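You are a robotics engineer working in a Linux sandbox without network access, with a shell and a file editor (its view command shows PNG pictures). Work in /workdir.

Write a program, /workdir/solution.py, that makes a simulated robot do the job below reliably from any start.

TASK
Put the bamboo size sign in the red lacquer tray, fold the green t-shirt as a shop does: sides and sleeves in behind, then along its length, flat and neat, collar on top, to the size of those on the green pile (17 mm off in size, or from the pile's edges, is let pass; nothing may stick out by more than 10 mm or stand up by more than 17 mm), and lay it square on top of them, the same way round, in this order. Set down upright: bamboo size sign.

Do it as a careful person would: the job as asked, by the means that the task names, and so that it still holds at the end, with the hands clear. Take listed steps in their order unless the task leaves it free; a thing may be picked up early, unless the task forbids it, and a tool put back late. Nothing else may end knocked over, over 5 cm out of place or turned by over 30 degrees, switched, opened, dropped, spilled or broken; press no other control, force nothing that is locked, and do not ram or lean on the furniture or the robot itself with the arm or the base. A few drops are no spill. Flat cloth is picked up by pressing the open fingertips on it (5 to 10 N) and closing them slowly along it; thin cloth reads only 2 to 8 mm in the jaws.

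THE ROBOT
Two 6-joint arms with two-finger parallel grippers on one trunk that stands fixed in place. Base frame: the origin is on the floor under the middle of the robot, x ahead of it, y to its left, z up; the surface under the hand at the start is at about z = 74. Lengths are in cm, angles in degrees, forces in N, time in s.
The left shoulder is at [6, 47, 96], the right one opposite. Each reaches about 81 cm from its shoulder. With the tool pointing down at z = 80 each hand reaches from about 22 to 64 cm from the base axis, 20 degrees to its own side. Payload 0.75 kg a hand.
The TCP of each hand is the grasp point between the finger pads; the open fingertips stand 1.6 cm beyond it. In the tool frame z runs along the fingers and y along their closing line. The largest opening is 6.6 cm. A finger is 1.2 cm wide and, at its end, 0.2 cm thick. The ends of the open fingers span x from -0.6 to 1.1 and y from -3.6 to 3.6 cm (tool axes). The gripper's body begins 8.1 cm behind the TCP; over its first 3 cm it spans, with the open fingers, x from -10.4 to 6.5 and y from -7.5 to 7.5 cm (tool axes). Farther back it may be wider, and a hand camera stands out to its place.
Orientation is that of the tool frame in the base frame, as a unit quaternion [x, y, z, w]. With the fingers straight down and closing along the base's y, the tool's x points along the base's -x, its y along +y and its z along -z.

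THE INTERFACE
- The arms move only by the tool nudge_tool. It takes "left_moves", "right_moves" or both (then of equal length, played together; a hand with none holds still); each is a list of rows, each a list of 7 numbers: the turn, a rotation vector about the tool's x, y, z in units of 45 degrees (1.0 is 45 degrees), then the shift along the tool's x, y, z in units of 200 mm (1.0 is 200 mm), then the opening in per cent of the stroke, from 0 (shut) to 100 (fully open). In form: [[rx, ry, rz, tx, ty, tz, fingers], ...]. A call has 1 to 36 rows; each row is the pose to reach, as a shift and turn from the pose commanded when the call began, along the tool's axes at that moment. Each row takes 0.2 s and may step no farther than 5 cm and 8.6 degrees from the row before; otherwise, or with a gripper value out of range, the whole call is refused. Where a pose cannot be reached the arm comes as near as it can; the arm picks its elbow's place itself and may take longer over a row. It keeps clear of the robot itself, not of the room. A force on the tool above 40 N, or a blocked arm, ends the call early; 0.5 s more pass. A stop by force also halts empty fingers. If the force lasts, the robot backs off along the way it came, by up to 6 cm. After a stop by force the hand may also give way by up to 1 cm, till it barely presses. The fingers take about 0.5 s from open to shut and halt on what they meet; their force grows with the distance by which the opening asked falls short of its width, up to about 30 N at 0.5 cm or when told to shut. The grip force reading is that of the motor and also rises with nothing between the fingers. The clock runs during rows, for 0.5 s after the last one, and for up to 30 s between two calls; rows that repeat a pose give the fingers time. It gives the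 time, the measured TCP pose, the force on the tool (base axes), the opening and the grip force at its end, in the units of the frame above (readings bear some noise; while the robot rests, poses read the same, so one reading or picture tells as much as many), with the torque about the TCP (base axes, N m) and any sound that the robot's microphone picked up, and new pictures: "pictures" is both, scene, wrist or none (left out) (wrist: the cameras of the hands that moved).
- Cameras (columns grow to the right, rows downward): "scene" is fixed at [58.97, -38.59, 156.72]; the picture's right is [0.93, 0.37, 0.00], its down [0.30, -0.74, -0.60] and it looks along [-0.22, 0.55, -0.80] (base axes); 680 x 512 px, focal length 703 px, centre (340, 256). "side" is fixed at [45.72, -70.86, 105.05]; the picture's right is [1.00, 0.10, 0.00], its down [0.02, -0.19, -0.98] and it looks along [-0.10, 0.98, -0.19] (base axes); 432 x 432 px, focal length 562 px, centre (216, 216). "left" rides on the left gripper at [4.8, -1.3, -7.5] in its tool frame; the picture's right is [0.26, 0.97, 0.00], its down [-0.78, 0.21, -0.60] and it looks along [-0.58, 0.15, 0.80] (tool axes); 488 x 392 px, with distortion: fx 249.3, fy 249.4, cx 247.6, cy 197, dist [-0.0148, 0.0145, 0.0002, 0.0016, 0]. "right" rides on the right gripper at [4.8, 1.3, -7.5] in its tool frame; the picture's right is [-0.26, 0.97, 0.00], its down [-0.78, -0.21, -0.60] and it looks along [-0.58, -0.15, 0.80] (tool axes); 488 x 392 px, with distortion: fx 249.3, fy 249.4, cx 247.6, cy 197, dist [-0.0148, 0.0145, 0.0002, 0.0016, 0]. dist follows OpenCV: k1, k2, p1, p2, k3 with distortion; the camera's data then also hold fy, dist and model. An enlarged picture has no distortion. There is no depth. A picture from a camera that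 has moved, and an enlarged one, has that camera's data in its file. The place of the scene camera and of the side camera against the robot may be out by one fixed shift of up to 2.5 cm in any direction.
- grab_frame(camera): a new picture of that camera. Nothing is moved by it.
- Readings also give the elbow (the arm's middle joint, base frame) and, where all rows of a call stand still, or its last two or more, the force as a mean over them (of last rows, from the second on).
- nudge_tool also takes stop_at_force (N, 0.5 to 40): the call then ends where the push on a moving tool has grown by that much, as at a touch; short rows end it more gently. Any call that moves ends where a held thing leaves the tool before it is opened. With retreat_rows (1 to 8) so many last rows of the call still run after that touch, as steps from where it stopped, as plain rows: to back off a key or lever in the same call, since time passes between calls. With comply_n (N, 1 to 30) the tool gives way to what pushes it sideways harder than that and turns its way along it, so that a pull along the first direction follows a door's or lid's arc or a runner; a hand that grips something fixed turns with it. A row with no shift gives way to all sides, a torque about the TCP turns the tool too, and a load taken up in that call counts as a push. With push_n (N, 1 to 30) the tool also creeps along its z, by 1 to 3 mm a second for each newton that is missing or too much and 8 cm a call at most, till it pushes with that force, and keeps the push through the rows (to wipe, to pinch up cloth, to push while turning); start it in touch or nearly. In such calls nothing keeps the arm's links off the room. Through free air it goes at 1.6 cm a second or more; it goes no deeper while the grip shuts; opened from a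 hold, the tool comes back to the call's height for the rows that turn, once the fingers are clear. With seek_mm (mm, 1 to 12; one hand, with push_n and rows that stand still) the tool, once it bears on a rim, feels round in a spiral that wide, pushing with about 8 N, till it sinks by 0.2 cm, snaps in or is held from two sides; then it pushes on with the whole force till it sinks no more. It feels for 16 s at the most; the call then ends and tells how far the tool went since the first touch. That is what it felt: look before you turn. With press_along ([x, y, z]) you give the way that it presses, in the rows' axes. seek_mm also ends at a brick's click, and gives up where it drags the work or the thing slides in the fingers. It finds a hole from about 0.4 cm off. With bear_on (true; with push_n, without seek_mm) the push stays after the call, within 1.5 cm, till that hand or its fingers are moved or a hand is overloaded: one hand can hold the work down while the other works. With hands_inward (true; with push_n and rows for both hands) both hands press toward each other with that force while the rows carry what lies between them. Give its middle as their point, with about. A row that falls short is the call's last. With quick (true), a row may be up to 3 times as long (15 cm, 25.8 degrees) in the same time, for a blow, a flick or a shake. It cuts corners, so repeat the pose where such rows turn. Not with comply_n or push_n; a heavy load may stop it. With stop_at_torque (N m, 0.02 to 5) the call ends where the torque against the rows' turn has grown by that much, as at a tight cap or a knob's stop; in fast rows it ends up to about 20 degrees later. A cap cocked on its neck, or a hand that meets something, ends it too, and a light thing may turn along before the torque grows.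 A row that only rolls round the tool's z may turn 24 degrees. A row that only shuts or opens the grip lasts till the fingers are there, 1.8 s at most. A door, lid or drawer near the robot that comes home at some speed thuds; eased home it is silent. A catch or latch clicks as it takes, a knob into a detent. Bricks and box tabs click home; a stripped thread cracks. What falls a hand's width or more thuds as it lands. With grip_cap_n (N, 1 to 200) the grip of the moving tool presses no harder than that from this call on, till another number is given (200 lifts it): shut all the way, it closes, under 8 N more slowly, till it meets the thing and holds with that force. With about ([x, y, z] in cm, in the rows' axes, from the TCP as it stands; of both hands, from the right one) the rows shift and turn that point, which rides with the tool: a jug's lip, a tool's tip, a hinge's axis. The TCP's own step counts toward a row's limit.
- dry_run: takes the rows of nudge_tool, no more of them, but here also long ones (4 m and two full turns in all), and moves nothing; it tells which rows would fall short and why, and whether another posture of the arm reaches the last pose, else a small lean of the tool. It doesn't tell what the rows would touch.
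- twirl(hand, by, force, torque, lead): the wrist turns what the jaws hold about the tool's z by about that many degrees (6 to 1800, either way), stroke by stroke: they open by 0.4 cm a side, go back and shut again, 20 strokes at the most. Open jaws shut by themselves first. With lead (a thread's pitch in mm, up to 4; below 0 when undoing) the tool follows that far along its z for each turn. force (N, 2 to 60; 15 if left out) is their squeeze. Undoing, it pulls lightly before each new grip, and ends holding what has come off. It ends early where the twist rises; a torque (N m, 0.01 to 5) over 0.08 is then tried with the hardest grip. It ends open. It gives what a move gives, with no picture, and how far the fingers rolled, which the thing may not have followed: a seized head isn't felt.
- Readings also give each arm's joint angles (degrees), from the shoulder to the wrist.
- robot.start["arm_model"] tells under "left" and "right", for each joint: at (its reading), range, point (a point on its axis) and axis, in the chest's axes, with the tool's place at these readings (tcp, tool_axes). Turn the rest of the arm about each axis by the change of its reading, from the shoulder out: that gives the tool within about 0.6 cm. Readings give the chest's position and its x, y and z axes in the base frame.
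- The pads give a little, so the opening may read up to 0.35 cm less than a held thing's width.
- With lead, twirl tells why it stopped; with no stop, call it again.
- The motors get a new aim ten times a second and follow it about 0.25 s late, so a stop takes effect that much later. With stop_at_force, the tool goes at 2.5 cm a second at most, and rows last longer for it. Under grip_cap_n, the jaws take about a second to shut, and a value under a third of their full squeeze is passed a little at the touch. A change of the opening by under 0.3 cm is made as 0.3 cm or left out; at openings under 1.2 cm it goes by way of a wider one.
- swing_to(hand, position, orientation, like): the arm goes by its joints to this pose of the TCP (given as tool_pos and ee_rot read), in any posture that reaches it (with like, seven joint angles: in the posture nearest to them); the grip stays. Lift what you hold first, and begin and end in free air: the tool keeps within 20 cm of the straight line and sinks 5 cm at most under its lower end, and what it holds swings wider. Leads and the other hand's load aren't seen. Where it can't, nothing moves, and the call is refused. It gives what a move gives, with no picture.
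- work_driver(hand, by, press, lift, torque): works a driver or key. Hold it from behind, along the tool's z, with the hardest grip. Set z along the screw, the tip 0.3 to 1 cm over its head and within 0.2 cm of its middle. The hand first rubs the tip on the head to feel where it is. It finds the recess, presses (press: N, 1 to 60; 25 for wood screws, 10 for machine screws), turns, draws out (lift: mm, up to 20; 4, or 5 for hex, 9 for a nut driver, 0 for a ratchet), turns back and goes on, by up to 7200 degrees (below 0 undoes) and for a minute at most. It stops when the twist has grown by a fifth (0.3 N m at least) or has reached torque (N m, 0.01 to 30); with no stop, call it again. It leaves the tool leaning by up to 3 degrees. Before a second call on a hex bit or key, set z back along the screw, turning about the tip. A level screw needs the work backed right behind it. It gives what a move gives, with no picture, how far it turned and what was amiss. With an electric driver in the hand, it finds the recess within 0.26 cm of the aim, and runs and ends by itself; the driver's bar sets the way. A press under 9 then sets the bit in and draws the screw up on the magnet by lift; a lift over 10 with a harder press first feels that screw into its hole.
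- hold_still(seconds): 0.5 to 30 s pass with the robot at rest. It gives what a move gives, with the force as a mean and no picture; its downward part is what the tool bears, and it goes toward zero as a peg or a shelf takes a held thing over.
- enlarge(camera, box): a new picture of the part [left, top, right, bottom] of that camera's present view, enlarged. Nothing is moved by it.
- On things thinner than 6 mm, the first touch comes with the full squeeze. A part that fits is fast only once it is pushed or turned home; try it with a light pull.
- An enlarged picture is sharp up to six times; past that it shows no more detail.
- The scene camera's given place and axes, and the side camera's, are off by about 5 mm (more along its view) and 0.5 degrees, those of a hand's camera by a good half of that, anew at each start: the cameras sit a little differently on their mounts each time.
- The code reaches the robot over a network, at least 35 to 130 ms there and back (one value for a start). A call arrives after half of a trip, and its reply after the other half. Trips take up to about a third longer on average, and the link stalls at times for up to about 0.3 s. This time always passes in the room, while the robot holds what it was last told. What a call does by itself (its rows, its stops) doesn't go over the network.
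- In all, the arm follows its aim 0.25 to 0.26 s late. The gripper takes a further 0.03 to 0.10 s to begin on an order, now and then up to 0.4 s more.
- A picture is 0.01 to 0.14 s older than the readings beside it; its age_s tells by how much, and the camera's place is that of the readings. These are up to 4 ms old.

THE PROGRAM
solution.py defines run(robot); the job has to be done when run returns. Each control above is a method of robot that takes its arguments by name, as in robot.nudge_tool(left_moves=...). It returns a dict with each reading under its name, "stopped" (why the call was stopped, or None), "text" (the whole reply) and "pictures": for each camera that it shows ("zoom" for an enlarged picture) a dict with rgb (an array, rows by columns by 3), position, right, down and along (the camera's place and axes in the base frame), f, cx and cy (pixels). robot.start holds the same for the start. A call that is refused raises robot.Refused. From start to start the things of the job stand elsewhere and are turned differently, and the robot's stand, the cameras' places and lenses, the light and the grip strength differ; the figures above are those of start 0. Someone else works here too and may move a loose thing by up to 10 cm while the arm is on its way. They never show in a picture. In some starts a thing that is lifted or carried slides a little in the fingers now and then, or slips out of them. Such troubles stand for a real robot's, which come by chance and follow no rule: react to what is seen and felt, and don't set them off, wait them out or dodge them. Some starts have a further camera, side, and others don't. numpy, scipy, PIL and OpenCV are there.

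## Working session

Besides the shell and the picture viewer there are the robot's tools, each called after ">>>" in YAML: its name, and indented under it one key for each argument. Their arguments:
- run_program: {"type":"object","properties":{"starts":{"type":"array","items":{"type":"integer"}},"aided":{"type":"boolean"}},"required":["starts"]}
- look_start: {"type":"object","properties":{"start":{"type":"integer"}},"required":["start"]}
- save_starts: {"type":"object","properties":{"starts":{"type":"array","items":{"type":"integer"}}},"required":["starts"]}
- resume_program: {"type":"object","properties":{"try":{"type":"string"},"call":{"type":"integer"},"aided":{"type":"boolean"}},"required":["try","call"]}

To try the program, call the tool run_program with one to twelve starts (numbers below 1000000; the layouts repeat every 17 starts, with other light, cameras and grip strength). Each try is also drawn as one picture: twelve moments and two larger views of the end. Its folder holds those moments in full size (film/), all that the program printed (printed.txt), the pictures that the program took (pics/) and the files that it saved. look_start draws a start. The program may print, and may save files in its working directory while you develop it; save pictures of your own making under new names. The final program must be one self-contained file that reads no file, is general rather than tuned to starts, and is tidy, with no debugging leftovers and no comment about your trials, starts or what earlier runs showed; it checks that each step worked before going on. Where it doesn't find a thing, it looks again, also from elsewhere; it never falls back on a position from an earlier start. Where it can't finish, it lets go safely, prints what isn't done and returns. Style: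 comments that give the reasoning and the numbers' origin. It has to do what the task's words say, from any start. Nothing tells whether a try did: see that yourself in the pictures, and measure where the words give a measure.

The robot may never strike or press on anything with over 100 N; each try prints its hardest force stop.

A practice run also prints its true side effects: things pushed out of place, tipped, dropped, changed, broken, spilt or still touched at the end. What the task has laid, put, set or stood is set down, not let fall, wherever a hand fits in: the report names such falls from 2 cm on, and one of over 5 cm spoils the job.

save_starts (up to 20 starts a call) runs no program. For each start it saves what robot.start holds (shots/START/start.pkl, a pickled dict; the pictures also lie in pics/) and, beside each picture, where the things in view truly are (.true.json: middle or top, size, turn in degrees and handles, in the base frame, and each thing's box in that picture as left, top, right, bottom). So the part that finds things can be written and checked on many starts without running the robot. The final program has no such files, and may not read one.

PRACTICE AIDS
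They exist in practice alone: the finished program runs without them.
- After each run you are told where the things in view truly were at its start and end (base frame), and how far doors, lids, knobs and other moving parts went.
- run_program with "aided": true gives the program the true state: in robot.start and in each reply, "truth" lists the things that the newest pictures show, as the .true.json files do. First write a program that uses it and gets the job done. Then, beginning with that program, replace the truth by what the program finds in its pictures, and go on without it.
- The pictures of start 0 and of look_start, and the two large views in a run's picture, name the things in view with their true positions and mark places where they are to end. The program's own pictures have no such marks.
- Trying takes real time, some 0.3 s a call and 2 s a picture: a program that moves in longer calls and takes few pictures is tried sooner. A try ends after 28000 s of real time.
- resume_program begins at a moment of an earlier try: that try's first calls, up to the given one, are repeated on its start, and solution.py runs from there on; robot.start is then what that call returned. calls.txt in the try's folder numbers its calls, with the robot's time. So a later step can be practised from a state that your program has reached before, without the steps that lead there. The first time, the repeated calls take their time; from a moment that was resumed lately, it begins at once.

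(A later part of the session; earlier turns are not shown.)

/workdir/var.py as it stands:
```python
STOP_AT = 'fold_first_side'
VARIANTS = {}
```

>>> run_program:
  starts: [0,5,6,18,19,29,44,50,8,13,14,15]
  aided: true

```text
start 0: the program ran to its end; ended at 35 s after 30 calls; force stops 0; side effects: none; picture: runs/009_start0/film.png
truly, at the start (base frame, cm): bamboo size sign middle [33.2, 31.3, 80.9], turned -83.0 degrees; red lacquer tray top [64.4, 30.9, 74.5], turned -81.0 degrees; green t-shirt middle [44.7, -6.5, 74.2], its own corners (two of the hem, then the upper outer ends) [[21.9, 10.6, 74.2], [21.2, -22.7, 74.2], [55.7, -32.0, 74.3], [56.7, 18.5, 74.3]], the middle of its top edge [65.0, -6.9, 74.2], 100% lying open; folded green t-shirt middle [33.5, 31.7, 77.1], turned -87.0 degrees; folded green t-shirt middle [34.7, 31.1, 75.0], turned -90.0 degrees; tea towel middle [37.4, 58.1, 75.4], its own corners [[40.0, 56.5, 74.1], [45.5, 52.7, 74.1], [32.6, 50.9, 74.1], [26.9, 67.8, 74.7]], 37% lying open; lacquer tray middle [64.4, 30.9, 74.6], turned -81.0 degrees
truly, at the end (base frame, cm): bamboo size sign middle [64.3, 31.8, 77.2], turned -69.0 degrees; red lacquer tray top [64.4, 30.9, 74.5], turned -81.0 degrees; green t-shirt middle [44.8, -8.3, 74.4], its own corners (two of the hem, then the upper outer ends) [[25.5, -27.9, 74.2], [58.4, -31.3, 74.2], [70.3, -6.7, 74.1], [22.6, 8.6, 74.3]], the middle of its top edge [49.3, 9.7, 74.2], 98% lying open; folded green t-shirt middle [33.5, 31.7, 77.1], turned -87.0 degrees; folded green t-shirt middle [34.7, 31.1, 75.0], turned -90.0 degrees

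start 5: the program ran to its end; ended at 38 s after 36 calls; force stops 0; side effects: none; picture: runs/009_start5/film.png
truly, at the start (base frame, cm): bamboo size sign middle [32.7, 32.5, 80.9], turned -82.0 degrees; red lacquer tray top [59.1, 37.2, 74.5], turned -91.0 degrees; green t-shirt middle [48.6, -7.7, 74.2], its own corners (two of the hem, then the upper outer ends) [[27.1, 11.1, 74.2], [24.0, -22.1, 74.2], [57.7, -33.8, 74.3], [62.4, 16.4, 74.3]], the middle of its top edge [68.8, -9.5, 74.2], 100% lying open; folded green t-shirt middle [33.0, 32.9, 77.1], turned -86.0 degrees; folded green t-shirt middle [34.4, 32.4, 75.0], turned -88.0 degrees; lacquer tray middle [59.1, 37.2, 74.6], turned -91.0 degrees; tea towel middle [37.4, 58.1, 75.4], its own corners [[40.0, 56.5, 74.1], [45.5, 52.7, 74.1], [32.6, 50.9, 74.1], [26.9, 67.8, 74.7]], 37% lying open
truly, at the end (base frame, cm): bamboo size sign middle [59.8, 36.9, 77.2], turned -76.0 degrees; red lacquer tray top [59.1, 37.2, 74.5], turned -91.0 degrees; green t-shirt middle [44.5, -8.7, 74.3], its own corners (two of the hem, then the upper outer ends) [[26.1, -29.9, 74.2], [59.3, -31.3, 74.2], [70.6, -1.7, 74.2], [20.8, 5.8, 74.2]], the middle of its top edge [47.1, 10.9, 74.2], 100% lying open; folded green t-shirt middle [33.0, 32.9, 77.1], turned -86.0 degrees; folded green t-shirt middle [34.4, 32.4, 75.0], turned -88.0 degrees

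start 6: the program ran to its end; ended at 33 s after 30 calls; force stops 0; side effects: none; picture: runs/009_start6/film.png
truly, at the start (base frame, cm): bamboo size sign middle [33.4, 32.3, 80.9], turned -81.0 degrees; red lacquer tray top [58.5, 34.1, 74.5], turned -100.0 degrees; green t-shirt middle [47.4, -5.6, 74.2], its own corners (two of the hem, then the upper outer ends) [[25.5, 12.8, 74.2], [23.1, -20.4, 74.2], [57.0, -31.5, 74.3], [60.5, 18.7, 74.3]], the middle of its top edge [67.6, -7.0, 74.2], 100% lying open; folded green t-shirt middle [33.7, 32.6, 77.1], turned -85.0 degrees; folded green t-shirt middle [35.0, 32.2, 75.0], turned -87.0 degrees; lacquer tray middle [58.5, 34.1, 74.6], turned -100.0 degrees; tea towel middle [37.4, 58.1, 75.4], its own corners [[40.0, 56.5, 74.1], [45.5, 52.7, 74.1], [32.6, 50.9, 74.1], [26.9, 67.8, 74.7]], 37% lying open
truly, at the end (base frame, cm): bamboo size sign middle [57.7, 34.7, 77.2], turned -89.0 degrees; red lacquer tray top [58.5, 34.1, 74.5], turned -100.0 degrees; green t-shirt middle [45.1, -7.9, 74.3], its own corners (two of the hem, then the upper outer ends) [[26.3, -28.0, 74.2], [59.0, -31.9, 74.2], [70.9, -3.2, 74.2], [21.9, 7.7, 74.3]], the middle of its top edge [48.4, 11.2, 74.2], 100% lying open; folded green t-shirt middle [33.7, 32.6, 77.1], turned -85.0 degrees; folded green t-shirt middle [35.0, 32.2, 75.0], turned -87.0 degrees

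start 18: the program ran to its end; ended at 35 s after 30 calls; force stops 0; side effects: none; picture: runs/009_start18/film.png
truly, at the start (base frame, cm): bamboo size sign middle [32.7, 29.7, 80.9], turned -89.0 degrees; red lacquer tray top [58.6, 30.2, 74.5], turned -65.0 degrees; green t-shirt middle [46.5, -10.8, 74.2], its own corners (two of the hem, then the upper outer ends) [[23.5, 6.0, 74.2], [23.2, -27.2, 74.2], [57.8, -36.1, 74.3], [58.2, 14.3, 74.3]], the middle of its top edge [66.8, -11.0, 74.2], 100% lying open; folded green t-shirt middle [33.0, 30.0, 77.1], turned -93.0 degrees; folded green t-shirt middle [34.0, 28.9, 75.0], turned -96.0 degrees; lacquer tray middle [58.6, 30.2, 74.6], turned -65.0 degrees; tea towel middle [37.4, 53.1, 75.4], its own corners [[40.0, 51.5, 74.1], [45.5, 47.7, 74.1], [32.6, 45.9, 74.1], [26.9, 62.8, 74.7]], 37% lying open
truly, at the end (base frame, cm): bamboo size sign middle [60.9, 25.3, 77.8], turned -63.0 degrees; red lacquer tray top [58.6, 30.2, 74.5], turned -65.0 degrees; green t-shirt middle [43.1, -8.9, 74.3], its own corners (two of the hem, then the upper outer ends) [[22.6, -28.0, 74.2], [55.3, -33.0, 74.2], [69.9, -4.5, 74.2], [21.1, 7.9, 74.2]], the middle of its top edge [47.6, 10.3, 74.2], 100% lying open; folded green t-shirt middle [33.0, 30.0, 77.1], turned -93.0 degrees; folded green t-shirt middle [34.0, 28.9, 75.0], turned -96.0 degrees; tea towel middle [37.4, 53.1, 75.4], its own corners [[40.0, 51.5, 74.1], [45.5, 47.7, 74.1], [32.6, 45.9, 74.1], [26.9, 62.8, 74.7]], 37% lying open

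start 19: the program ran to its end; ended at 33 s after 30 calls; force stops 0; side effects: none; picture: runs/009_start19/film.png
truly, at the start (base frame, cm): bamboo size sign middle [33.1, 32.9, 80.9], turned -81.0 degrees; red lacquer tray top [63.3, 33.7, 74.5], turned -67.0 degrees; green t-shirt middle [47.5, -6.2, 74.2], its own corners (two of the hem, then the upper outer ends) [[24.6, 10.7, 74.2], [24.2, -22.6, 74.2], [58.7, -31.6, 74.3], [59.2, 18.9, 74.2]], the middle of its top edge [67.8, -6.5, 74.2], 100% lying open; folded green t-shirt middle [33.4, 33.3, 77.1], turned -85.0 degrees; folded green t-shirt middle [34.8, 32.9, 75.0], turned -87.0 degrees; tea towel middle [37.4, 58.1, 75.4], its own corners [[40.0, 56.5, 74.1], [45.5, 52.7, 74.1], [32.6, 50.9, 74.1], [26.9, 67.8, 74.7]], 37% lying open; lacquer tray middle [63.3, 33.7, 74.6], turned -67.0 degrees
truly, at the end (base frame, cm): bamboo size sign middle [64.3, 33.3, 77.2], turned -65.0 degrees; red lacquer tray top [63.3, 33.7, 74.5], turned -67.0 degrees; green t-shirt middle [45.3, -7.1, 74.2], its own corners (two of the hem, then the upper outer ends) [[26.7, -28.2, 74.2], [59.6, -31.1, 74.2], [71.5, 0.2, 74.2], [21.7, 7.4, 74.1]], the middle of its top edge [47.8, 12.6, 74.2], 100% lying open; folded green t-shirt middle [33.4, 33.3, 77.1], turned -85.0 degrees; folded green t-shirt middle [34.8, 32.9, 75.0], turned -87.0 degrees

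start 29: the program ran to its end; ended at 39 s after 36 calls; force stops 0; side effects: none; picture: runs/009_start29/film.png
truly, at the start (base frame, cm): bamboo size sign middle [38.3, 30.3, 80.9], turned -87.0 degrees; red lacquer tray top [60.5, 34.6, 74.5], turned -98.0 degrees; green t-shirt middle [49.4, -10.7, 74.2], its own corners (two of the hem, then the upper outer ends) [[27.4, 7.4, 74.2], [25.2, -25.8, 74.2], [59.2, -36.7, 74.3], [62.5, 13.7, 74.3]], the middle of its top edge [69.7, -12.1, 74.2], 100% lying open; folded green t-shirt middle [38.7, 30.6, 77.1], turned -91.0 degrees; folded green t-shirt middle [39.7, 29.7, 75.0], turned -93.0 degrees; lacquer tray middle [60.5, 34.6, 74.6], turned -98.0 degrees; tea towel middle [42.4, 53.1, 75.4], its own corners [[45.0, 51.5, 74.1], [50.5, 47.7, 74.1], [37.6, 45.9, 74.1], [31.9, 62.8, 74.7]], 37% lying open
truly, at the end (base frame, cm): bamboo size sign middle [60.8, 41.4, 78.0], turned -73.0 degrees; red lacquer tray top [60.5, 34.6, 74.5], turned -98.0 degrees; green t-shirt middle [48.6, -10.5, 74.4], its own corners (two of the hem, then the upper outer ends) [[27.0, -27.5, 74.2], [59.3, -34.7, 74.2], [74.5, -11.3, 74.2], [28.7, 8.9, 74.3]], the middle of its top edge [55.3, 7.3, 74.2], 99% lying open; folded green t-shirt middle [38.7, 30.6, 77.1], turned -91.0 degrees; folded green t-shirt middle [39.7, 29.7, 75.0], turned -93.0 degrees

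start 44: the program ran to its end; ended at 37 s after 32 calls; force stops 0; side effects: none; picture: runs/009_start44/film.png
truly, at the start (base frame, cm): bamboo size sign middle [37.9, 29.6, 80.9], turned -79.0 degrees; red lacquer tray top [62.3, 30.3, 74.5], turned -81.0 degrees; green t-shirt middle [51.0, -12.2, 74.2], its own corners (two of the hem, then the upper outer ends) [[30.7, 7.8, 74.2], [25.6, -25.1, 74.2], [58.4, -38.8, 74.2], [66.2, 11.0, 74.3]], the middle of its top edge [71.1, -15.3, 74.2], 100% lying open; folded green t-shirt middle [38.1, 29.9, 77.1], turned -83.0 degrees; folded green t-shirt middle [39.5, 29.7, 75.0], turned -86.0 degrees; tea towel middle [42.4, 53.1, 75.4], its own corners [[45.0, 51.5, 74.1], [50.5, 47.7, 74.1], [37.6, 45.9, 74.1], [31.9, 62.8, 74.7]], 37% lying open; lacquer tray middle [62.3, 30.3, 74.6], turned -81.0 degrees
truly, at the end (base frame, cm): bamboo size sign middle [62.6, 31.0, 77.2], turned -73.0 degrees; red lacquer tray top [62.3, 30.3, 74.5], turned -81.0 degrees; green t-shirt middle [50.0, -13.1, 74.5], its own corners (two of the hem, then the upper outer ends) [[27.9, -26.4, 74.2], [60.0, -34.3, 74.2], [72.2, -22.9, 74.1], [34.9, 9.8, 74.2]], the middle of its top edge [59.9, 0.7, 74.2], 87% lying open; folded green t-shirt middle [38.1, 29.9, 77.1], turned -83.0 degrees; folded green t-shirt middle [39.5, 29.7, 75.0], turned -86.0 degrees

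start 50: the program ran to its end; ended at 35 s after 32 calls; force stops 0; side effects: none; picture: runs/009_start50/film.png
truly, at the start (base frame, cm): bamboo size sign middle [38.4, 31.2, 80.9], turned -90.0 degrees; red lacquer tray top [65.3, 29.7, 74.5], turned -93.0 degrees; green t-shirt middle [50.4, -12.1, 74.2], its own corners (two of the hem, then the upper outer ends) [[29.4, 7.2, 74.2], [25.5, -25.9, 74.2], [58.8, -38.5, 74.3], [64.7, 11.6, 74.3]], the middle of its top edge [70.6, -14.4, 74.2], 100% lying open; folded green t-shirt middle [38.7, 31.5, 77.1], turned -94.0 degrees; folded green t-shirt middle [39.7, 30.2, 75.0], turned -96.0 degrees; tea towel middle [42.4, 53.1, 75.4], its own corners [[45.0, 51.5, 74.1], [50.5, 47.7, 74.1], [37.6, 45.9, 74.1], [31.9, 62.8, 74.7]], 37% lying open; lacquer tray middle [65.3, 29.7, 74.6], turned -93.0 degrees
truly, at the end (base frame, cm): bamboo size sign middle [65.1, 31.4, 77.2], turned -76.0 degrees; red lacquer tray top [65.3, 29.7, 74.5], turned -93.0 degrees; green t-shirt middle [48.5, -13.4, 74.5], its own corners (two of the hem, then the upper outer ends) [[26.1, -25.9, 74.2], [58.2, -34.1, 74.3], [71.0, -24.0, 74.2], [34.3, 9.9, 74.2]], the middle of its top edge [58.9, -0.2, 74.2], 86% lying open; folded green t-shirt middle [38.7, 31.5, 77.1], turned -94.0 degrees; folded green t-shirt middle [39.7, 30.2, 75.0], turned -96.0 degrees

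start 8: the program ran to its end; ended at 36 s after 30 calls; force stops 0; side effects: none; picture: runs/009_start8/film.png
truly, at the start (base frame, cm): bamboo size sign middle [28.7, 32.2, 80.9], turned -86.0 degrees; red lacquer tray top [55.6, 29.4, 74.5], turned -85.0 degrees; green t-shirt middle [41.5, -6.7, 74.2], its own corners (two of the hem, then the upper outer ends) [[18.7, 10.4, 74.2], [18.0, -22.9, 74.2], [52.5, -32.2, 74.3], [53.5, 18.3, 74.3]], the middle of its top edge [61.8, -7.1, 74.2], 100% lying open; folded green t-shirt middle [29.1, 32.6, 77.1], turned -90.0 degrees; folded green t-shirt middle [30.1, 31.7, 75.0], turned -92.0 degrees; lacquer tray middle [55.6, 29.4, 74.6], turned -85.0 degrees; tea towel middle [32.4, 58.1, 75.4], its own corners [[35.0, 56.5, 74.1], [40.5, 52.7, 74.1], [27.6, 50.9, 74.1], [21.9, 67.8, 74.7]], 37% lying open
truly, at the end (base frame, cm): bamboo size sign middle [56.0, 29.8, 77.2], turned -63.0 degrees; red lacquer tray top [55.6, 29.4, 74.5], turned -85.0 degrees; green t-shirt middle [41.7, -6.8, 74.2], its own corners (two of the hem, then the upper outer ends) [[24.8, -29.3, 74.2], [57.7, -30.3, 74.2], [67.1, 3.2, 74.2], [16.8, 5.5, 74.3]], the middle of its top edge [42.3, 13.2, 74.2], 100% lying open; folded green t-shirt middle [29.1, 32.6, 77.1], turned -90.0 degrees; folded green t-shirt middle [30.1, 31.7, 75.0], turned -92.0 degrees

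start 13: the program ran to its end; ended at 38 s after 36 calls; force stops 0; side effects: none; picture: runs/009_start13/film.png
truly, at the start (base frame, cm): bamboo size sign middle [32.9, 30.7, 80.9], turned -86.0 degrees; red lacquer tray top [61.2, 27.8, 74.5], turned -90.0 degrees; green t-shirt middle [49.2, -12.3, 74.2], its own corners (two of the hem, then the upper outer ends) [[27.4, 6.1, 74.2], [24.9, -27.1, 74.2], [58.7, -38.3, 74.3], [62.5, 12.0, 74.2]], the middle of its top edge [69.4, -13.8, 74.2], 100% lying open; folded green t-shirt middle [33.2, 31.0, 77.1], turned -90.0 degrees; folded green t-shirt middle [34.3, 30.2, 75.0], turned -93.0 degrees; lacquer tray middle [61.2, 27.8, 74.6], turned -90.0 degrees; tea towel middle [37.4, 53.1, 75.4], its own corners [[40.0, 51.5, 74.1], [45.5, 47.7, 74.1], [32.6, 45.9, 74.1], [26.9, 62.8, 74.7]], 37% lying open
truly, at the end (base frame, cm): bamboo size sign middle [59.4, 32.8, 77.8], turned -63.0 degrees; red lacquer tray top [61.2, 27.8, 74.5], turned -90.0 degrees; green t-shirt middle [45.3, -9.7, 74.4], its own corners (two of the hem, then the upper outer ends) [[26.7, -29.1, 74.2], [60.0, -30.9, 74.2], [70.3, -10.4, 74.1], [23.6, 7.9, 74.3]], the middle of its top edge [50.3, 7.3, 74.2], 94% lying open; folded green t-shirt middle [33.2, 31.0, 77.1], turned -90.0 degrees; folded green t-shirt middle [34.3, 30.2, 75.0], turned -93.0 degrees; tea towel middle [37.4, 53.1, 75.4], its own corners [[40.0, 51.5, 74.1], [45.5, 47.7, 74.1], [32.6, 45.9, 74.1], [26.9, 62.8, 74.7]], 37% lying open

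start 14: the program ran to its end; ended at 37 s after 32 calls; force stops 0; side effects: none; picture: runs/009_start14/film.png
truly, at the start (base frame, cm): bamboo size sign middle [32.4, 29.8, 80.9], turned -86.0 degrees; red lacquer tray top [60.6, 32.0, 74.5], turned -56.0 degrees; green t-shirt middle [45.6, -6.8, 74.2], its own corners (two of the hem, then the upper outer ends) [[25.0, 12.9, 74.2], [20.4, -20.0, 74.2], [53.5, -33.4, 74.3], [60.5, 16.6, 74.3]], the middle of its top edge [65.7, -9.6, 74.2], 100% lying open; folded green t-shirt middle [32.7, 30.1, 77.1], turned -89.0 degrees; folded green t-shirt middle [33.8, 29.3, 75.0], turned -92.0 degrees; lacquer tray middle [60.6, 32.0, 74.6], turned -56.0 degrees; tea towel middle [37.4, 58.1, 75.4], its own corners [[40.0, 56.5, 74.1], [45.5, 52.7, 74.1], [32.6, 50.9, 74.1], [26.9, 67.8, 74.7]], 37% lying open
truly, at the end (base frame, cm): bamboo size sign middle [60.1, 33.5, 77.2], turned -56.0 degrees; red lacquer tray top [60.6, 32.0, 74.5], turned -56.0 degrees; green t-shirt middle [44.1, -8.3, 74.3], its own corners (two of the hem, then the upper outer ends) [[25.1, -28.3, 74.2], [58.0, -31.8, 74.2], [69.9, -5.1, 74.1], [21.4, 7.9, 74.3]], the middle of its top edge [48.0, 10.2, 74.2], 99% lying open; folded green t-shirt middle [32.8, 30.1, 77.1], turned -89.0 degrees; folded green t-shirt middle [33.8, 29.3, 75.0], turned -92.0 degrees

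start 15: the program ran to its end; ended at 38 s after 36 calls; force stops 0; side effects: none; picture: runs/009_start15/film.png
truly, at the start (base frame, cm): bamboo size sign middle [33.1, 30.0, 80.9], turned -81.0 degrees; red lacquer tray top [54.7, 31.5, 74.5], turned -90.0 degrees; green t-shirt middle [47.1, -12.0, 74.2], its own corners (two of the hem, then the upper outer ends) [[24.9, 5.9, 74.2], [23.1, -27.4, 74.2], [57.2, -37.9, 74.3], [60.0, 12.5, 74.3]], the middle of its top edge [67.4, -13.2, 74.2], 100% lying open; folded green t-shirt middle [33.4, 30.4, 77.1], turned -85.0 degrees; folded green t-shirt middle [34.8, 30.0, 75.0], turned -87.0 degrees; lacquer tray middle [54.7, 31.5, 74.6], turned -90.0 degrees; tea towel middle [37.4, 53.1, 75.4], its own corners [[40.0, 51.5, 74.1], [45.5, 47.7, 74.1], [32.6, 45.9, 74.1], [26.9, 62.8, 74.7]], 37% lying open
truly, at the end (base frame, cm): bamboo size sign middle [45.3, 39.2, 76.7], turned -69.0 degrees; red lacquer tray top [54.7, 31.5, 74.5], turned -90.0 degrees; green t-shirt middle [44.5, -9.9, 74.5], its own corners (two of the hem, then the upper outer ends) [[25.5, -28.9, 74.2], [58.5, -32.0, 74.2], [68.8, -11.6, 74.2], [23.2, 8.1, 74.3]], the middle of its top edge [49.9, 7.1, 74.2], 94% lying open; folded green t-shirt middle [32.1, 29.7, 77.1], turned -83.0 degrees; folded green t-shirt middle [34.3, 29.8, 75.0], turned -86.0 degrees; tea towel middle [37.4, 53.1, 75.4], its own corners [[40.0, 51.5, 74.1], [45.5, 47.7, 74.1], [32.6, 45.9, 74.1], [26.9, 62.8, 74.7]], 37% lying open
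```

```bash
cd /workdir && ls && ls runs | tail -30 && ls -la runs/009_start18 && wc -l p*.py dev.py var.py
```

```text
build.sh
c1.py
c2.py
c3.py
dev.py
e5.py
e6.py
kin.py
lib0.py
lib1.py
lib2.py
mock.py
old
p0_head.py
p1_vis.py
p2_arm.py
p3_job.py
pics
runs
sheet.py
shots
solution.py
start0
t3.py
t5.py
tops.py
v
var.py
vis.py
002_start0
003_start0
003_start6
003_start7
004_start0
004_start12
006_start0
006_start29
006_start39
006_start44
006_start5
006_start56
007_start0
007_start29
007_start39
007_start44
008_start39
009_start0
009_start13
009_start14
009_start15
009_start18
009_start19
009_start29
009_start44
009_start5
009_start50
009_start6
009_start8
total 12568
drwxr-xr-x  4 agent agent     4096 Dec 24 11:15 .
drwxr-xr-x 31 agent agent     4096 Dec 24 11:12 ..
-rw-r--r--  1 agent agent      611 Jan  1  1970 calls.txt
drwxr-xr-x  2 agent agent     4096 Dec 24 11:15 film
-rw-r--r--  1 agent agent  1060630 Jan  1  1970 film.png
-rw-r--r--  1 agent agent 11727387 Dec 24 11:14 log.pkl
-rw-r--r--  1 agent agent     3192 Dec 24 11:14 log.txt
drwxr-xr-x  2 agent agent     4096 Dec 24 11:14 pics
-rw-r--r--  1 agent agent        0 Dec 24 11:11 printed.txt
-rw-r--r--  1 agent agent    49540 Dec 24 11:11 solution.py
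   61 p0_head.py
  309 p1_vis.py
  106 p2_arm.py
  395 p3_job.py
   43 dev.py
    2 var.py
  916 total
```

```bash
cd /workdir && cat p0_head.py p1_vis.py
```

```text
"""Move the size sign to the tray, fold the t-shirt and lay it on the pile.

Plan: the sign goes to the tray. The shirt is slid a quarter turn, so that each
hand has one end of it. Lifted along the first fold line and laid down the other
way, it lies on its face with one side folded in. The second side is folded over,
the strip is slid another quarter turn, and its collar half is folded onto the hem
half. The left hand then draws the packet onto the pile.

Lengths are in cm and angles in degrees, in the base frame. A hand's pose is that of
the point between its fingertips.
"""
import cv2
import numpy as np
from scipy.spatial import cKDTree
from scipy.spatial.transform import Rotation

HANDS = ("left", "right")
TABLE = 74.0
UP = np.array([0.0, 0.0, 1.0])


class Failed(Exception):
    """A step can't be finished; the text says why."""


# ---------------------------------------------------------------- geometry

def vec(*values):
    return np.array(values, float)


def at(point, z):
    return vec(point[0], point[1], z)


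def heading(angle):
    return vec(np.cos(np.radians(angle)), np.sin(np.radians(angle)), 0)


def bearing(v):
    return np.degrees(np.arctan2(v[1], v[0]))


def wrap(angle, period=360):
    return (angle + period / 2) % period - period / 2


def about(axis, angle):
    return Rotation.from_rotvec(axis / np.linalg.norm(axis) * np.radians(angle)).as_matrix()


def lean(angle, toward):
    """The turn that makes hanging fingers point `angle` toward the bearing `toward`."""
    return about(np.cross(heading(toward), UP), angle)


def down(yaw):
    """Fingers straight down, closing across the bearing `yaw`; the camera looks along it."""
    return about(UP, yaw) @ np.diag([-1.0, 1.0, -1.0])


# ---------------------------------------------------------------- seeing

def mirrored(half):
    """A closed anticlockwise outline from its left half, listed from the hem to the neck."""
    return [(a, -b) for a, b in half] + half[-2::-1]


def rectangle(length, width):
    return mirrored([(-length / 2, 0), (-length / 2, width / 2), (length / 2, width / 2), (length / 2, 0)])


# Measured outlines. The shirt's is (along, across) from the middle of its hem: hem
# corner, armpit, both ends of the cuff, shoulder seam, collar.
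SHIRT = mirrored([(0, 0), (0, 16.55), (26.4, 16.55), (24.8, 20.7), (33.7, 26.0), (34.85, 25.1),
                  (40.4, 15.6), (44.25, 6.5), (45.3, 5.35), (44.35, 3.2), (43.8, 0)])
# A shirt of the pile, from its middle, with its collar ahead; it is 22.9 x 18.9 x 2.1 overall.
FOLDED = [(-11.05, 0), (-10.6, -8.2), (-7.7, -9.0), (-1.4, -9.2), (8.6, -8.9), (9.6, -5.7), (10.8, -5.0),
          (9.7, -2.7), (9.3, 0), (9.7, 2.7), (10.9, 5.1), (9.9, 5.9), (8.6, 8.8), (5.5, 9.3), (-1.4, 9.25),
          (-5.9, 8.7), (-8.9, 8.55), (-10.5, 7.7), (-11.05, 0)]
FOLDED_LENGTH, FOLDED_WIDTH = 22.9, 18.9
PILE_TOP = TABLE + 4.2
SIGN_LENGTH, SIGN_THICKNESS, SIGN_HEIGHT = 9.0, 3.0, 5.5
TRAY_LENGTH, TRAY_WIDTH, TRAY_RIM, TRAY_FLOOR = 15.6, 10.0, 1.3, 0.5


class Shape:
    """An upright prism of one colour: outline points with outward normals, heights, a pose."""

    def __init__(self, colour, points, normals, levels, pose=(0, 0, 0)):
        self.colour, self.points, self.normals, self.levels = colour, points, normals, levels
        self.pose = vec(*pose)
        self.tree = cKDTree(points)

    @classmethod
    def polygon(cls, colour, corners, levels):
        points, normals = [], []
        for p, q in zip(np.array(corners), np.array(corners[1:])):
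            length = np.linalg.norm(q - p)
            steps = int(length / 0.15) + 1
            points += [p + (q - p) * (k + 0.5) / steps for k in range(steps)]
            normals += [vec(q[1] - p[1], p[0] - q[0]) / length] * steps
        return cls(colour, np.array(points), np.array(normals), levels)

    def part(self, wanted=lambda along, across: along < np.inf):
        """A copy, with only the stretch of the outline that is wanted."""
        keep = wanted(*self.points.T)
        return Shape(self.colour, self.points[keep], self.normals[keep], self.levels, self.pose)

    @property
    def yaw(self):
        return self.pose[2]

    def point(self, along=0.0, across=0.0, z=TABLE):
        return at(self.pose, z) + along * heading(self.yaw) + across * heading(self.yaw + 90)

    def local(self, points):
        return (points[..., :2] - self.pose[:2]) @ self.axes()

    def axes(self):
        c, s, _ = heading(self.yaw)
        return np.array([[c, -s], [s, c]])

    def graze(self, origin, rays):
        """How far each ray passes outside the prism (0 on its silhouette), where, the normal
        there, and how far that place lies beside the nearest stretch of the outline."""
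        reach = (np.array(self.levels)[:, None] - origin[2]) / rays[:, 2]
        hits = origin + reach[..., None] * rays
        local = self.local(hits)
        distance, nearest = self.tree.query(local)
        normals = self.normals[nearest]
        outward = ((local - self.points[nearest]) * normals).sum(-1)
        best = np.argmin(np.copysign(distance, outward), 0), np.arange(len(rays))
        beside = np.sqrt(np.maximum(distance[best] ** 2 - outward[best] ** 2, 0))
        return outward[best], hits[best], normals[best] @ self.axes().T, beside


def table_colour(picture):
    """The grey of the table and wall in this camera, which gives its colour cast and brightness."""
    rgb = picture["rgb"][::4, ::4].reshape(-1, 3).astype(np.float32)
    grey = rgb[np.ptp(rgb, axis=1) < 0.18 * rgb.max(1)]
    return np.median(grey[grey[:, 1] > 0.65 * np.percentile(grey[:, 1], 90)], 0)


class View:
    """A picture sorted into colours, with its camera.

    `error` is how far the camera truly lies from where it is read: a shift, and a turn about
    `pivot`. It is expected within `spread` (cm, degrees) of the value first given.
    """

    def __init__(self, picture, grey, pivot, spread, error=None):
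        self.picture, self.pivot = picture, pivot
        self.spread = np.repeat(spread, 3)
        self.expected = np.zeros(6) if error is None else error
        self.error = self.expected.copy()
        self.lens = np.array([[picture["f"], 0, picture["cx"] - 0.5],
                              [0, picture.get("fy", picture["f"]), picture["cy"] - 0.5], [0, 0, 1]])
        self.distortion = np.array(picture.get("dist", np.zeros(5)), float)
        r, g, b = cv2.split(cv2.GaussianBlur(picture["rgb"].astype(np.float32), (0, 0), 0.9) / grey)
        # Each threshold lies about halfway between the thing and the table. Of the warm
        # colours, the lacquer has a hue of 0.06, the tea towel 0.14 and the bamboo 0.6.
        warm = (r - b) / (r + 0.06) - 0.27
        hue = (g - b) / np.maximum(r - b, 0.02)
        self.strength = {"green": (g - np.maximum(r, (r + b) / 2)) / (g + 0.06) - 0.11,
                         "red": warm, "wood": warm}
        self.masks = {"green": self.cleaned(self.strength["green"] > 0),
                      "red": self.cleaned((warm > 0) & (cv2.medianBlur(hue, 5) < 0.11)),
                      "wood": self.cleaned((warm > 0) & (hue > 0.42))}
        self.white = (np.minimum(r, b) > 0.9) & (self.strength["green"] < 0)
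        # The robot is black, and hides what is behind it.
        dark = (np.maximum(r, g) < 0.48) & ~self.masks["green"] & ~self.masks["red"] & ~self.masks["wood"]
        dark = cv2.morphologyEx(dark.astype(np.uint8), cv2.MORPH_OPEN, np.ones((5, 5)))
        self.hidden = cv2.dilate(dark, np.ones((9, 9))) > 0
        self.hidden[:3] = self.hidden[-3:] = self.hidden[:, :3] = self.hidden[:, -3:] = True
        self.traced = {}

    @staticmethod
    def cleaned(mask):
        """The mask without specks and holes (the print, the label)."""
        mask = cv2.morphologyEx(mask.astype(np.uint8), cv2.MORPH_OPEN, np.ones((3, 3)))
        contours = cv2.findContours(mask, cv2.RETR_EXTERNAL, cv2.CHAIN_APPROX_NONE)[0]
        large = [c for c in contours if cv2.contourArea(c) > 120]
        return cv2.drawContours(np.zeros_like(mask), large, -1, 1, -1) > 0

    def camera(self):
        """The camera's corrected place, and its axes as columns."""
        turn = cv2.Rodrigues(np.radians(self.error[3:]))[0]
        axes = np.column_stack([self.picture[k] for k in ("right", "down", "along")])
        return self.pivot + self.error[:3] + turn @ (self.picture["position"] - self.pivot), turn @ axes

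    def unproject(self, pixels):
        """Rays through pixels, in the camera's axes."""
        if not len(pixels):
            return np.zeros((0, 3))
        flat = cv2.undistortPoints(np.array(pixels, float)[:, None], self.lens, self.distortion)[:, 0]
        return np.column_stack([flat, np.ones(len(flat))])

    def trace(self, colour):
        """Rays through the unhidden edge of a colour, and through the pixels just outside it."""
        if colour not in self.traced:
            mask = self.masks[colour].astype(np.uint8)
            edge, outside = [np.zeros((0, 2))], [np.zeros((0, 2))]
            for contour in cv2.findContours(mask, cv2.RETR_EXTERNAL, cv2.CHAIN_APPROX_NONE)[0]:
                p = contour[:, 0]
                out = (np.roll(p, -4, 0) - np.roll(p, 4, 0))[:, ::-1] * vec(-1, 1)
                out /= np.maximum(np.linalg.norm(out, axis=1, keepdims=True), 1e-6)
                keep = ~self.hidden[p[:, 1], p[:, 0]] & (np.arange(len(p)) % 2 == 0)
                p, out = p[keep], out[keep]
                q = np.rint(p + out).astype(int)
                here, there = (self.strength[colour][s[:, 1], s[:, 0]] for s in (p, q))
                p = p + (q - p) * np.clip(here / np.maximum(here - there, 1e-3), 0, 1)[:, None]
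                edge.append(p)
                outside.append(p + out)
            edge, outside = self.unproject(np.vstack(edge)), self.unproject(np.vstack(outside))
            falling = edge @ self.camera()[1][2] < -0.3 * np.linalg.norm(edge, axis=1)
            self.traced[colour] = edge[falling], outside[falling]
        return self.traced[colour]

    def on_plane(self, rays, z):
        origin, axes = self.camera()
        rays = rays @ axes.T
        return origin[:2] + rays[:, :2] * ((z - origin[2]) / rays[:, 2])[:, None]

    def evidence(self, colour, points):
        """For each point: 1 if it shows the colour, -1 if another, 0 if it isn't seen."""
        origin, axes = self.camera()
        seen = (points - origin) @ axes @ self.lens.T
        depth = np.maximum(seen[..., 2], 1e-3)
        rows, columns = self.hidden.shape
        u = np.clip(np.rint(seen[..., 0] / depth), 0, columns - 1).astype(int)
        v = np.clip(np.rint(seen[..., 1] / depth), 0, rows - 1).astype(int)
        return np.where(self.hidden[v, u], 0, np.where(self.masks[colour][v, u], 1, -1))


def search(views, shape, yaws, step=0.5):
    """Set the shape to the place on the table that matches it best; return the match (1 at most)."""
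    x, y = np.meshgrid(np.arange(-15, 110, step), np.arange(-75, 95, step), indexing="ij")
    grid = np.stack([x, y, np.full_like(x, np.mean(shape.levels))], -1)
    votes = np.array([v.evidence(shape.colour, grid) for v in views])
    seen = (votes.sum(0) / np.maximum(np.abs(votes).sum(0), 1)).astype(np.float32)
    middle = (shape.points.min(0) + shape.points.max(0)) / 2
    border = round(2.5 / step)
    half = int(np.linalg.norm(shape.points - middle, axis=1).max() / step) + border
    best = -np.inf, None
    for yaw in yaws:
        shape.pose = vec(0, 0, yaw)
        outline = np.rint((shape.points - middle) @ shape.axes().T / step + half).astype(np.int32)
        inside = cv2.fillPoly(np.zeros((2 * half + 1,) * 2, np.float32), [outline[:, ::-1].copy()], 1)
        around = cv2.dilate(inside, np.ones((2 * border + 1,) * 2)) - inside
        match = cv2.matchTemplate(seen, (inside / inside.sum() - around / around.sum()) / 2, cv2.TM_CCORR)
        i, j = np.unravel_index(match.argmax(), match.shape)
        if match[i, j] > best[0]:
            best = match[i, j], vec(*(grid[i + half, j + half, :2] - shape.axes() @ middle), yaw)
    shape.pose = best[1]
    return best[0]


def adjust(views, free, fixed=(), scales=(3, 1.5, 0.8, 0.4, 0.2, 0.15), drift=(10, 10, 30)):
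    """Move the free shapes and the cameras till the silhouettes meet the edges in the pictures.

    Gauss-Newton steps with Cauchy weights of a shrinking scale (cm); `drift` is how far the
    shapes are expected to move. Returns the share of each shape's outline that edges confirm.
    """
    shapes = [*free, *fixed]
    first = [s.pose.copy() for s in free]
    spread = np.concatenate([v.spread for v in views] + [drift] * len(free))
    confirmed = {}
    for scale in np.repeat(scales, 3):
        offset = np.concatenate([v.error - v.expected for v in views] + [s.pose - p for s, p in zip(free, first)])
        matrix, slope = np.diag(spread ** -2.0), offset / spread ** 2
        confirmed = {s: [np.full((1, 2), 1e3)] for s in shapes}
        for i, view in enumerate(views):
            origin, axes = view.camera()
            for colour in {s.colour for s in shapes}:
                rays = view.trace(colour)[0] @ axes.T
                if not len(rays):
                    continue
                alike = [s for s in shapes if s.colour == colour]
                grazes = [s.graze(origin, rays) for s in alike]
                owner = np.argmin([np.copysign(np.hypot(g[0], g[3]), g[0]) for g in grazes], 0)
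                for k, (shape, (miss, hit, normal, beside)) in enumerate(zip(alike, grazes)):
                    use = (owner == k) & (beside < 0.4) & (np.abs(miss) < 3 * scale)
                    miss, hit, normal, ray = miss[use], hit[use], normal[use], rays[use]
                    push = np.column_stack([normal, -(normal * ray[:, :2]).sum(1) / ray[:, 2]])
                    jacobian = np.zeros((len(miss), len(spread)))
                    jacobian[:, 6 * i:6 * i + 3] = push
                    jacobian[:, 6 * i + 3:6 * i + 6] = np.radians(np.cross(hit - view.pivot, push))
                    if shape in free:
                        j = 6 * len(views) + 3 * free.index(shape)
                        arm = hit[:, :2] - shape.pose[:2]
                        jacobian[:, j:j + 2] = -normal
                        jacobian[:, j + 2] = np.radians(arm[:, 1] * normal[:, 0] - arm[:, 0] * normal[:, 1])
                    # Neighbouring edge points err together, so each counts as if 0.4 cm uncertain.
                    weight = 1 / (1 + (miss / scale) ** 2) / (0.4 ** 2 + (3 * scale) ** 2) / (push ** 2).sum(1)
                    matrix += jacobian.T @ (jacobian * weight[:, None])
                    slope += jacobian.T @ (weight * miss)
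                    confirmed[shape].append(shape.local(hit))
        step = -np.linalg.solve(matrix, slope)
        for i, view in enumerate(views):
            view.error += step[6 * i:6 * i + 6]
        for shape, change in zip(free, step[6 * len(views):].reshape(-1, 3)):
            shape.pose += change
    return [np.mean(cKDTree(np.vstack(confirmed[s])).query(s.points)[0] < 0.7) for s in shapes]


def flat_shirt():
    return Shape.polygon("green", SHIRT, [TABLE + 0.25])


def folded_shirt(top):
    return Shape.polygon("green", FOLDED, [top - 1.6, top - 0.6])


def tray_shape():
    return Shape.polygon("red", rectangle(TRAY_LENGTH, TRAY_WIDTH), [TABLE, TABLE + TRAY_RIM])


def sign_shape(foot):
    return Shape.polygon("wood", rectangle(SIGN_LENGTH, SIGN_THICKNESS), foot + np.linspace(0, SIGN_HEIGHT, 12))


def cloth_outline(views, pile, low, high):
    """The edge of the cloth as it lies, without the pile. A camera sees an edge that faces it
    at the height `low`, and one that faces away at `high`."""
    points, normals = [], []
    for view in views:
        edge, outside = view.trace("green")
        origin, axes = view.camera()
        clear = np.ones(len(edge), bool)
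        for shirt in pile:
            miss, _, _, beside = shirt.graze(origin, edge @ axes.T)
            clear &= (miss > 0) & (np.hypot(miss, beside) > 1.5)
        edge, outside = edge[clear], outside[clear]
        foot = view.on_plane(edge, low)
        normal = view.on_plane(outside, low) - foot
        # Perspective keeps tangents, not normals, so the normal is found from the tangent.
        along = edge + np.cross(UP, outside - edge)
        tangent = view.on_plane(along, low) - foot
        normal -= tangent * ((normal * tangent).sum(1) / (tangent ** 2).sum(1).clip(1e-12))[:, None]
        normal /= np.linalg.norm(normal, axis=1, keepdims=True).clip(1e-9)
        facing = ((origin[:2] - foot) * normal).sum(1) > 0
        points.append(np.where(facing[:, None], foot, view.on_plane(edge, high)))
        normals.append(normal)
    if sum(map(len, points)) < 50:
        raise Failed("the t-shirt is not in sight")
    return Shape("green", np.vstack(points), np.vstack(normals), [low, high])


def side_of(outline, frame, facing, start, end):
    """The straight side of an outline whose normal is `facing` degrees from the frame's axis, as
    its distance from the frame's origin at both ends of the stretch from `start` to `end`.

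    The stretch is counted along the frame's axis for a long side, and across it for an end."""
    out = heading(frame.yaw + facing)[:2]
    position = frame.local(outline.points)[:, 0 if facing % 180 else 1]
    use = (outline.normals @ out > 0.75) & (position > start) & (position < end)
    if use.sum() < 5:
        raise Failed("an edge of the t-shirt is not where it should be")
    share = (position[use] - start) / (end - start) - 0.5
    distance = (outline.points[use] - frame.pose[:2]) @ out
    level, rise = np.median(distance), 0.0
    for scale in (1.5, 1, 0.6, 0.4, 0.4):
        weight = 1 / (1 + ((distance - level - rise * share) / scale) ** 2)
        basis = np.column_stack([np.ones_like(share), share])
        level, rise = np.linalg.solve(basis.T @ (basis * weight[:, None]) + np.diag([0, 0.05]),
                                      basis.T @ (weight * distance))
    return vec(level - rise / 2, level + rise / 2)
```

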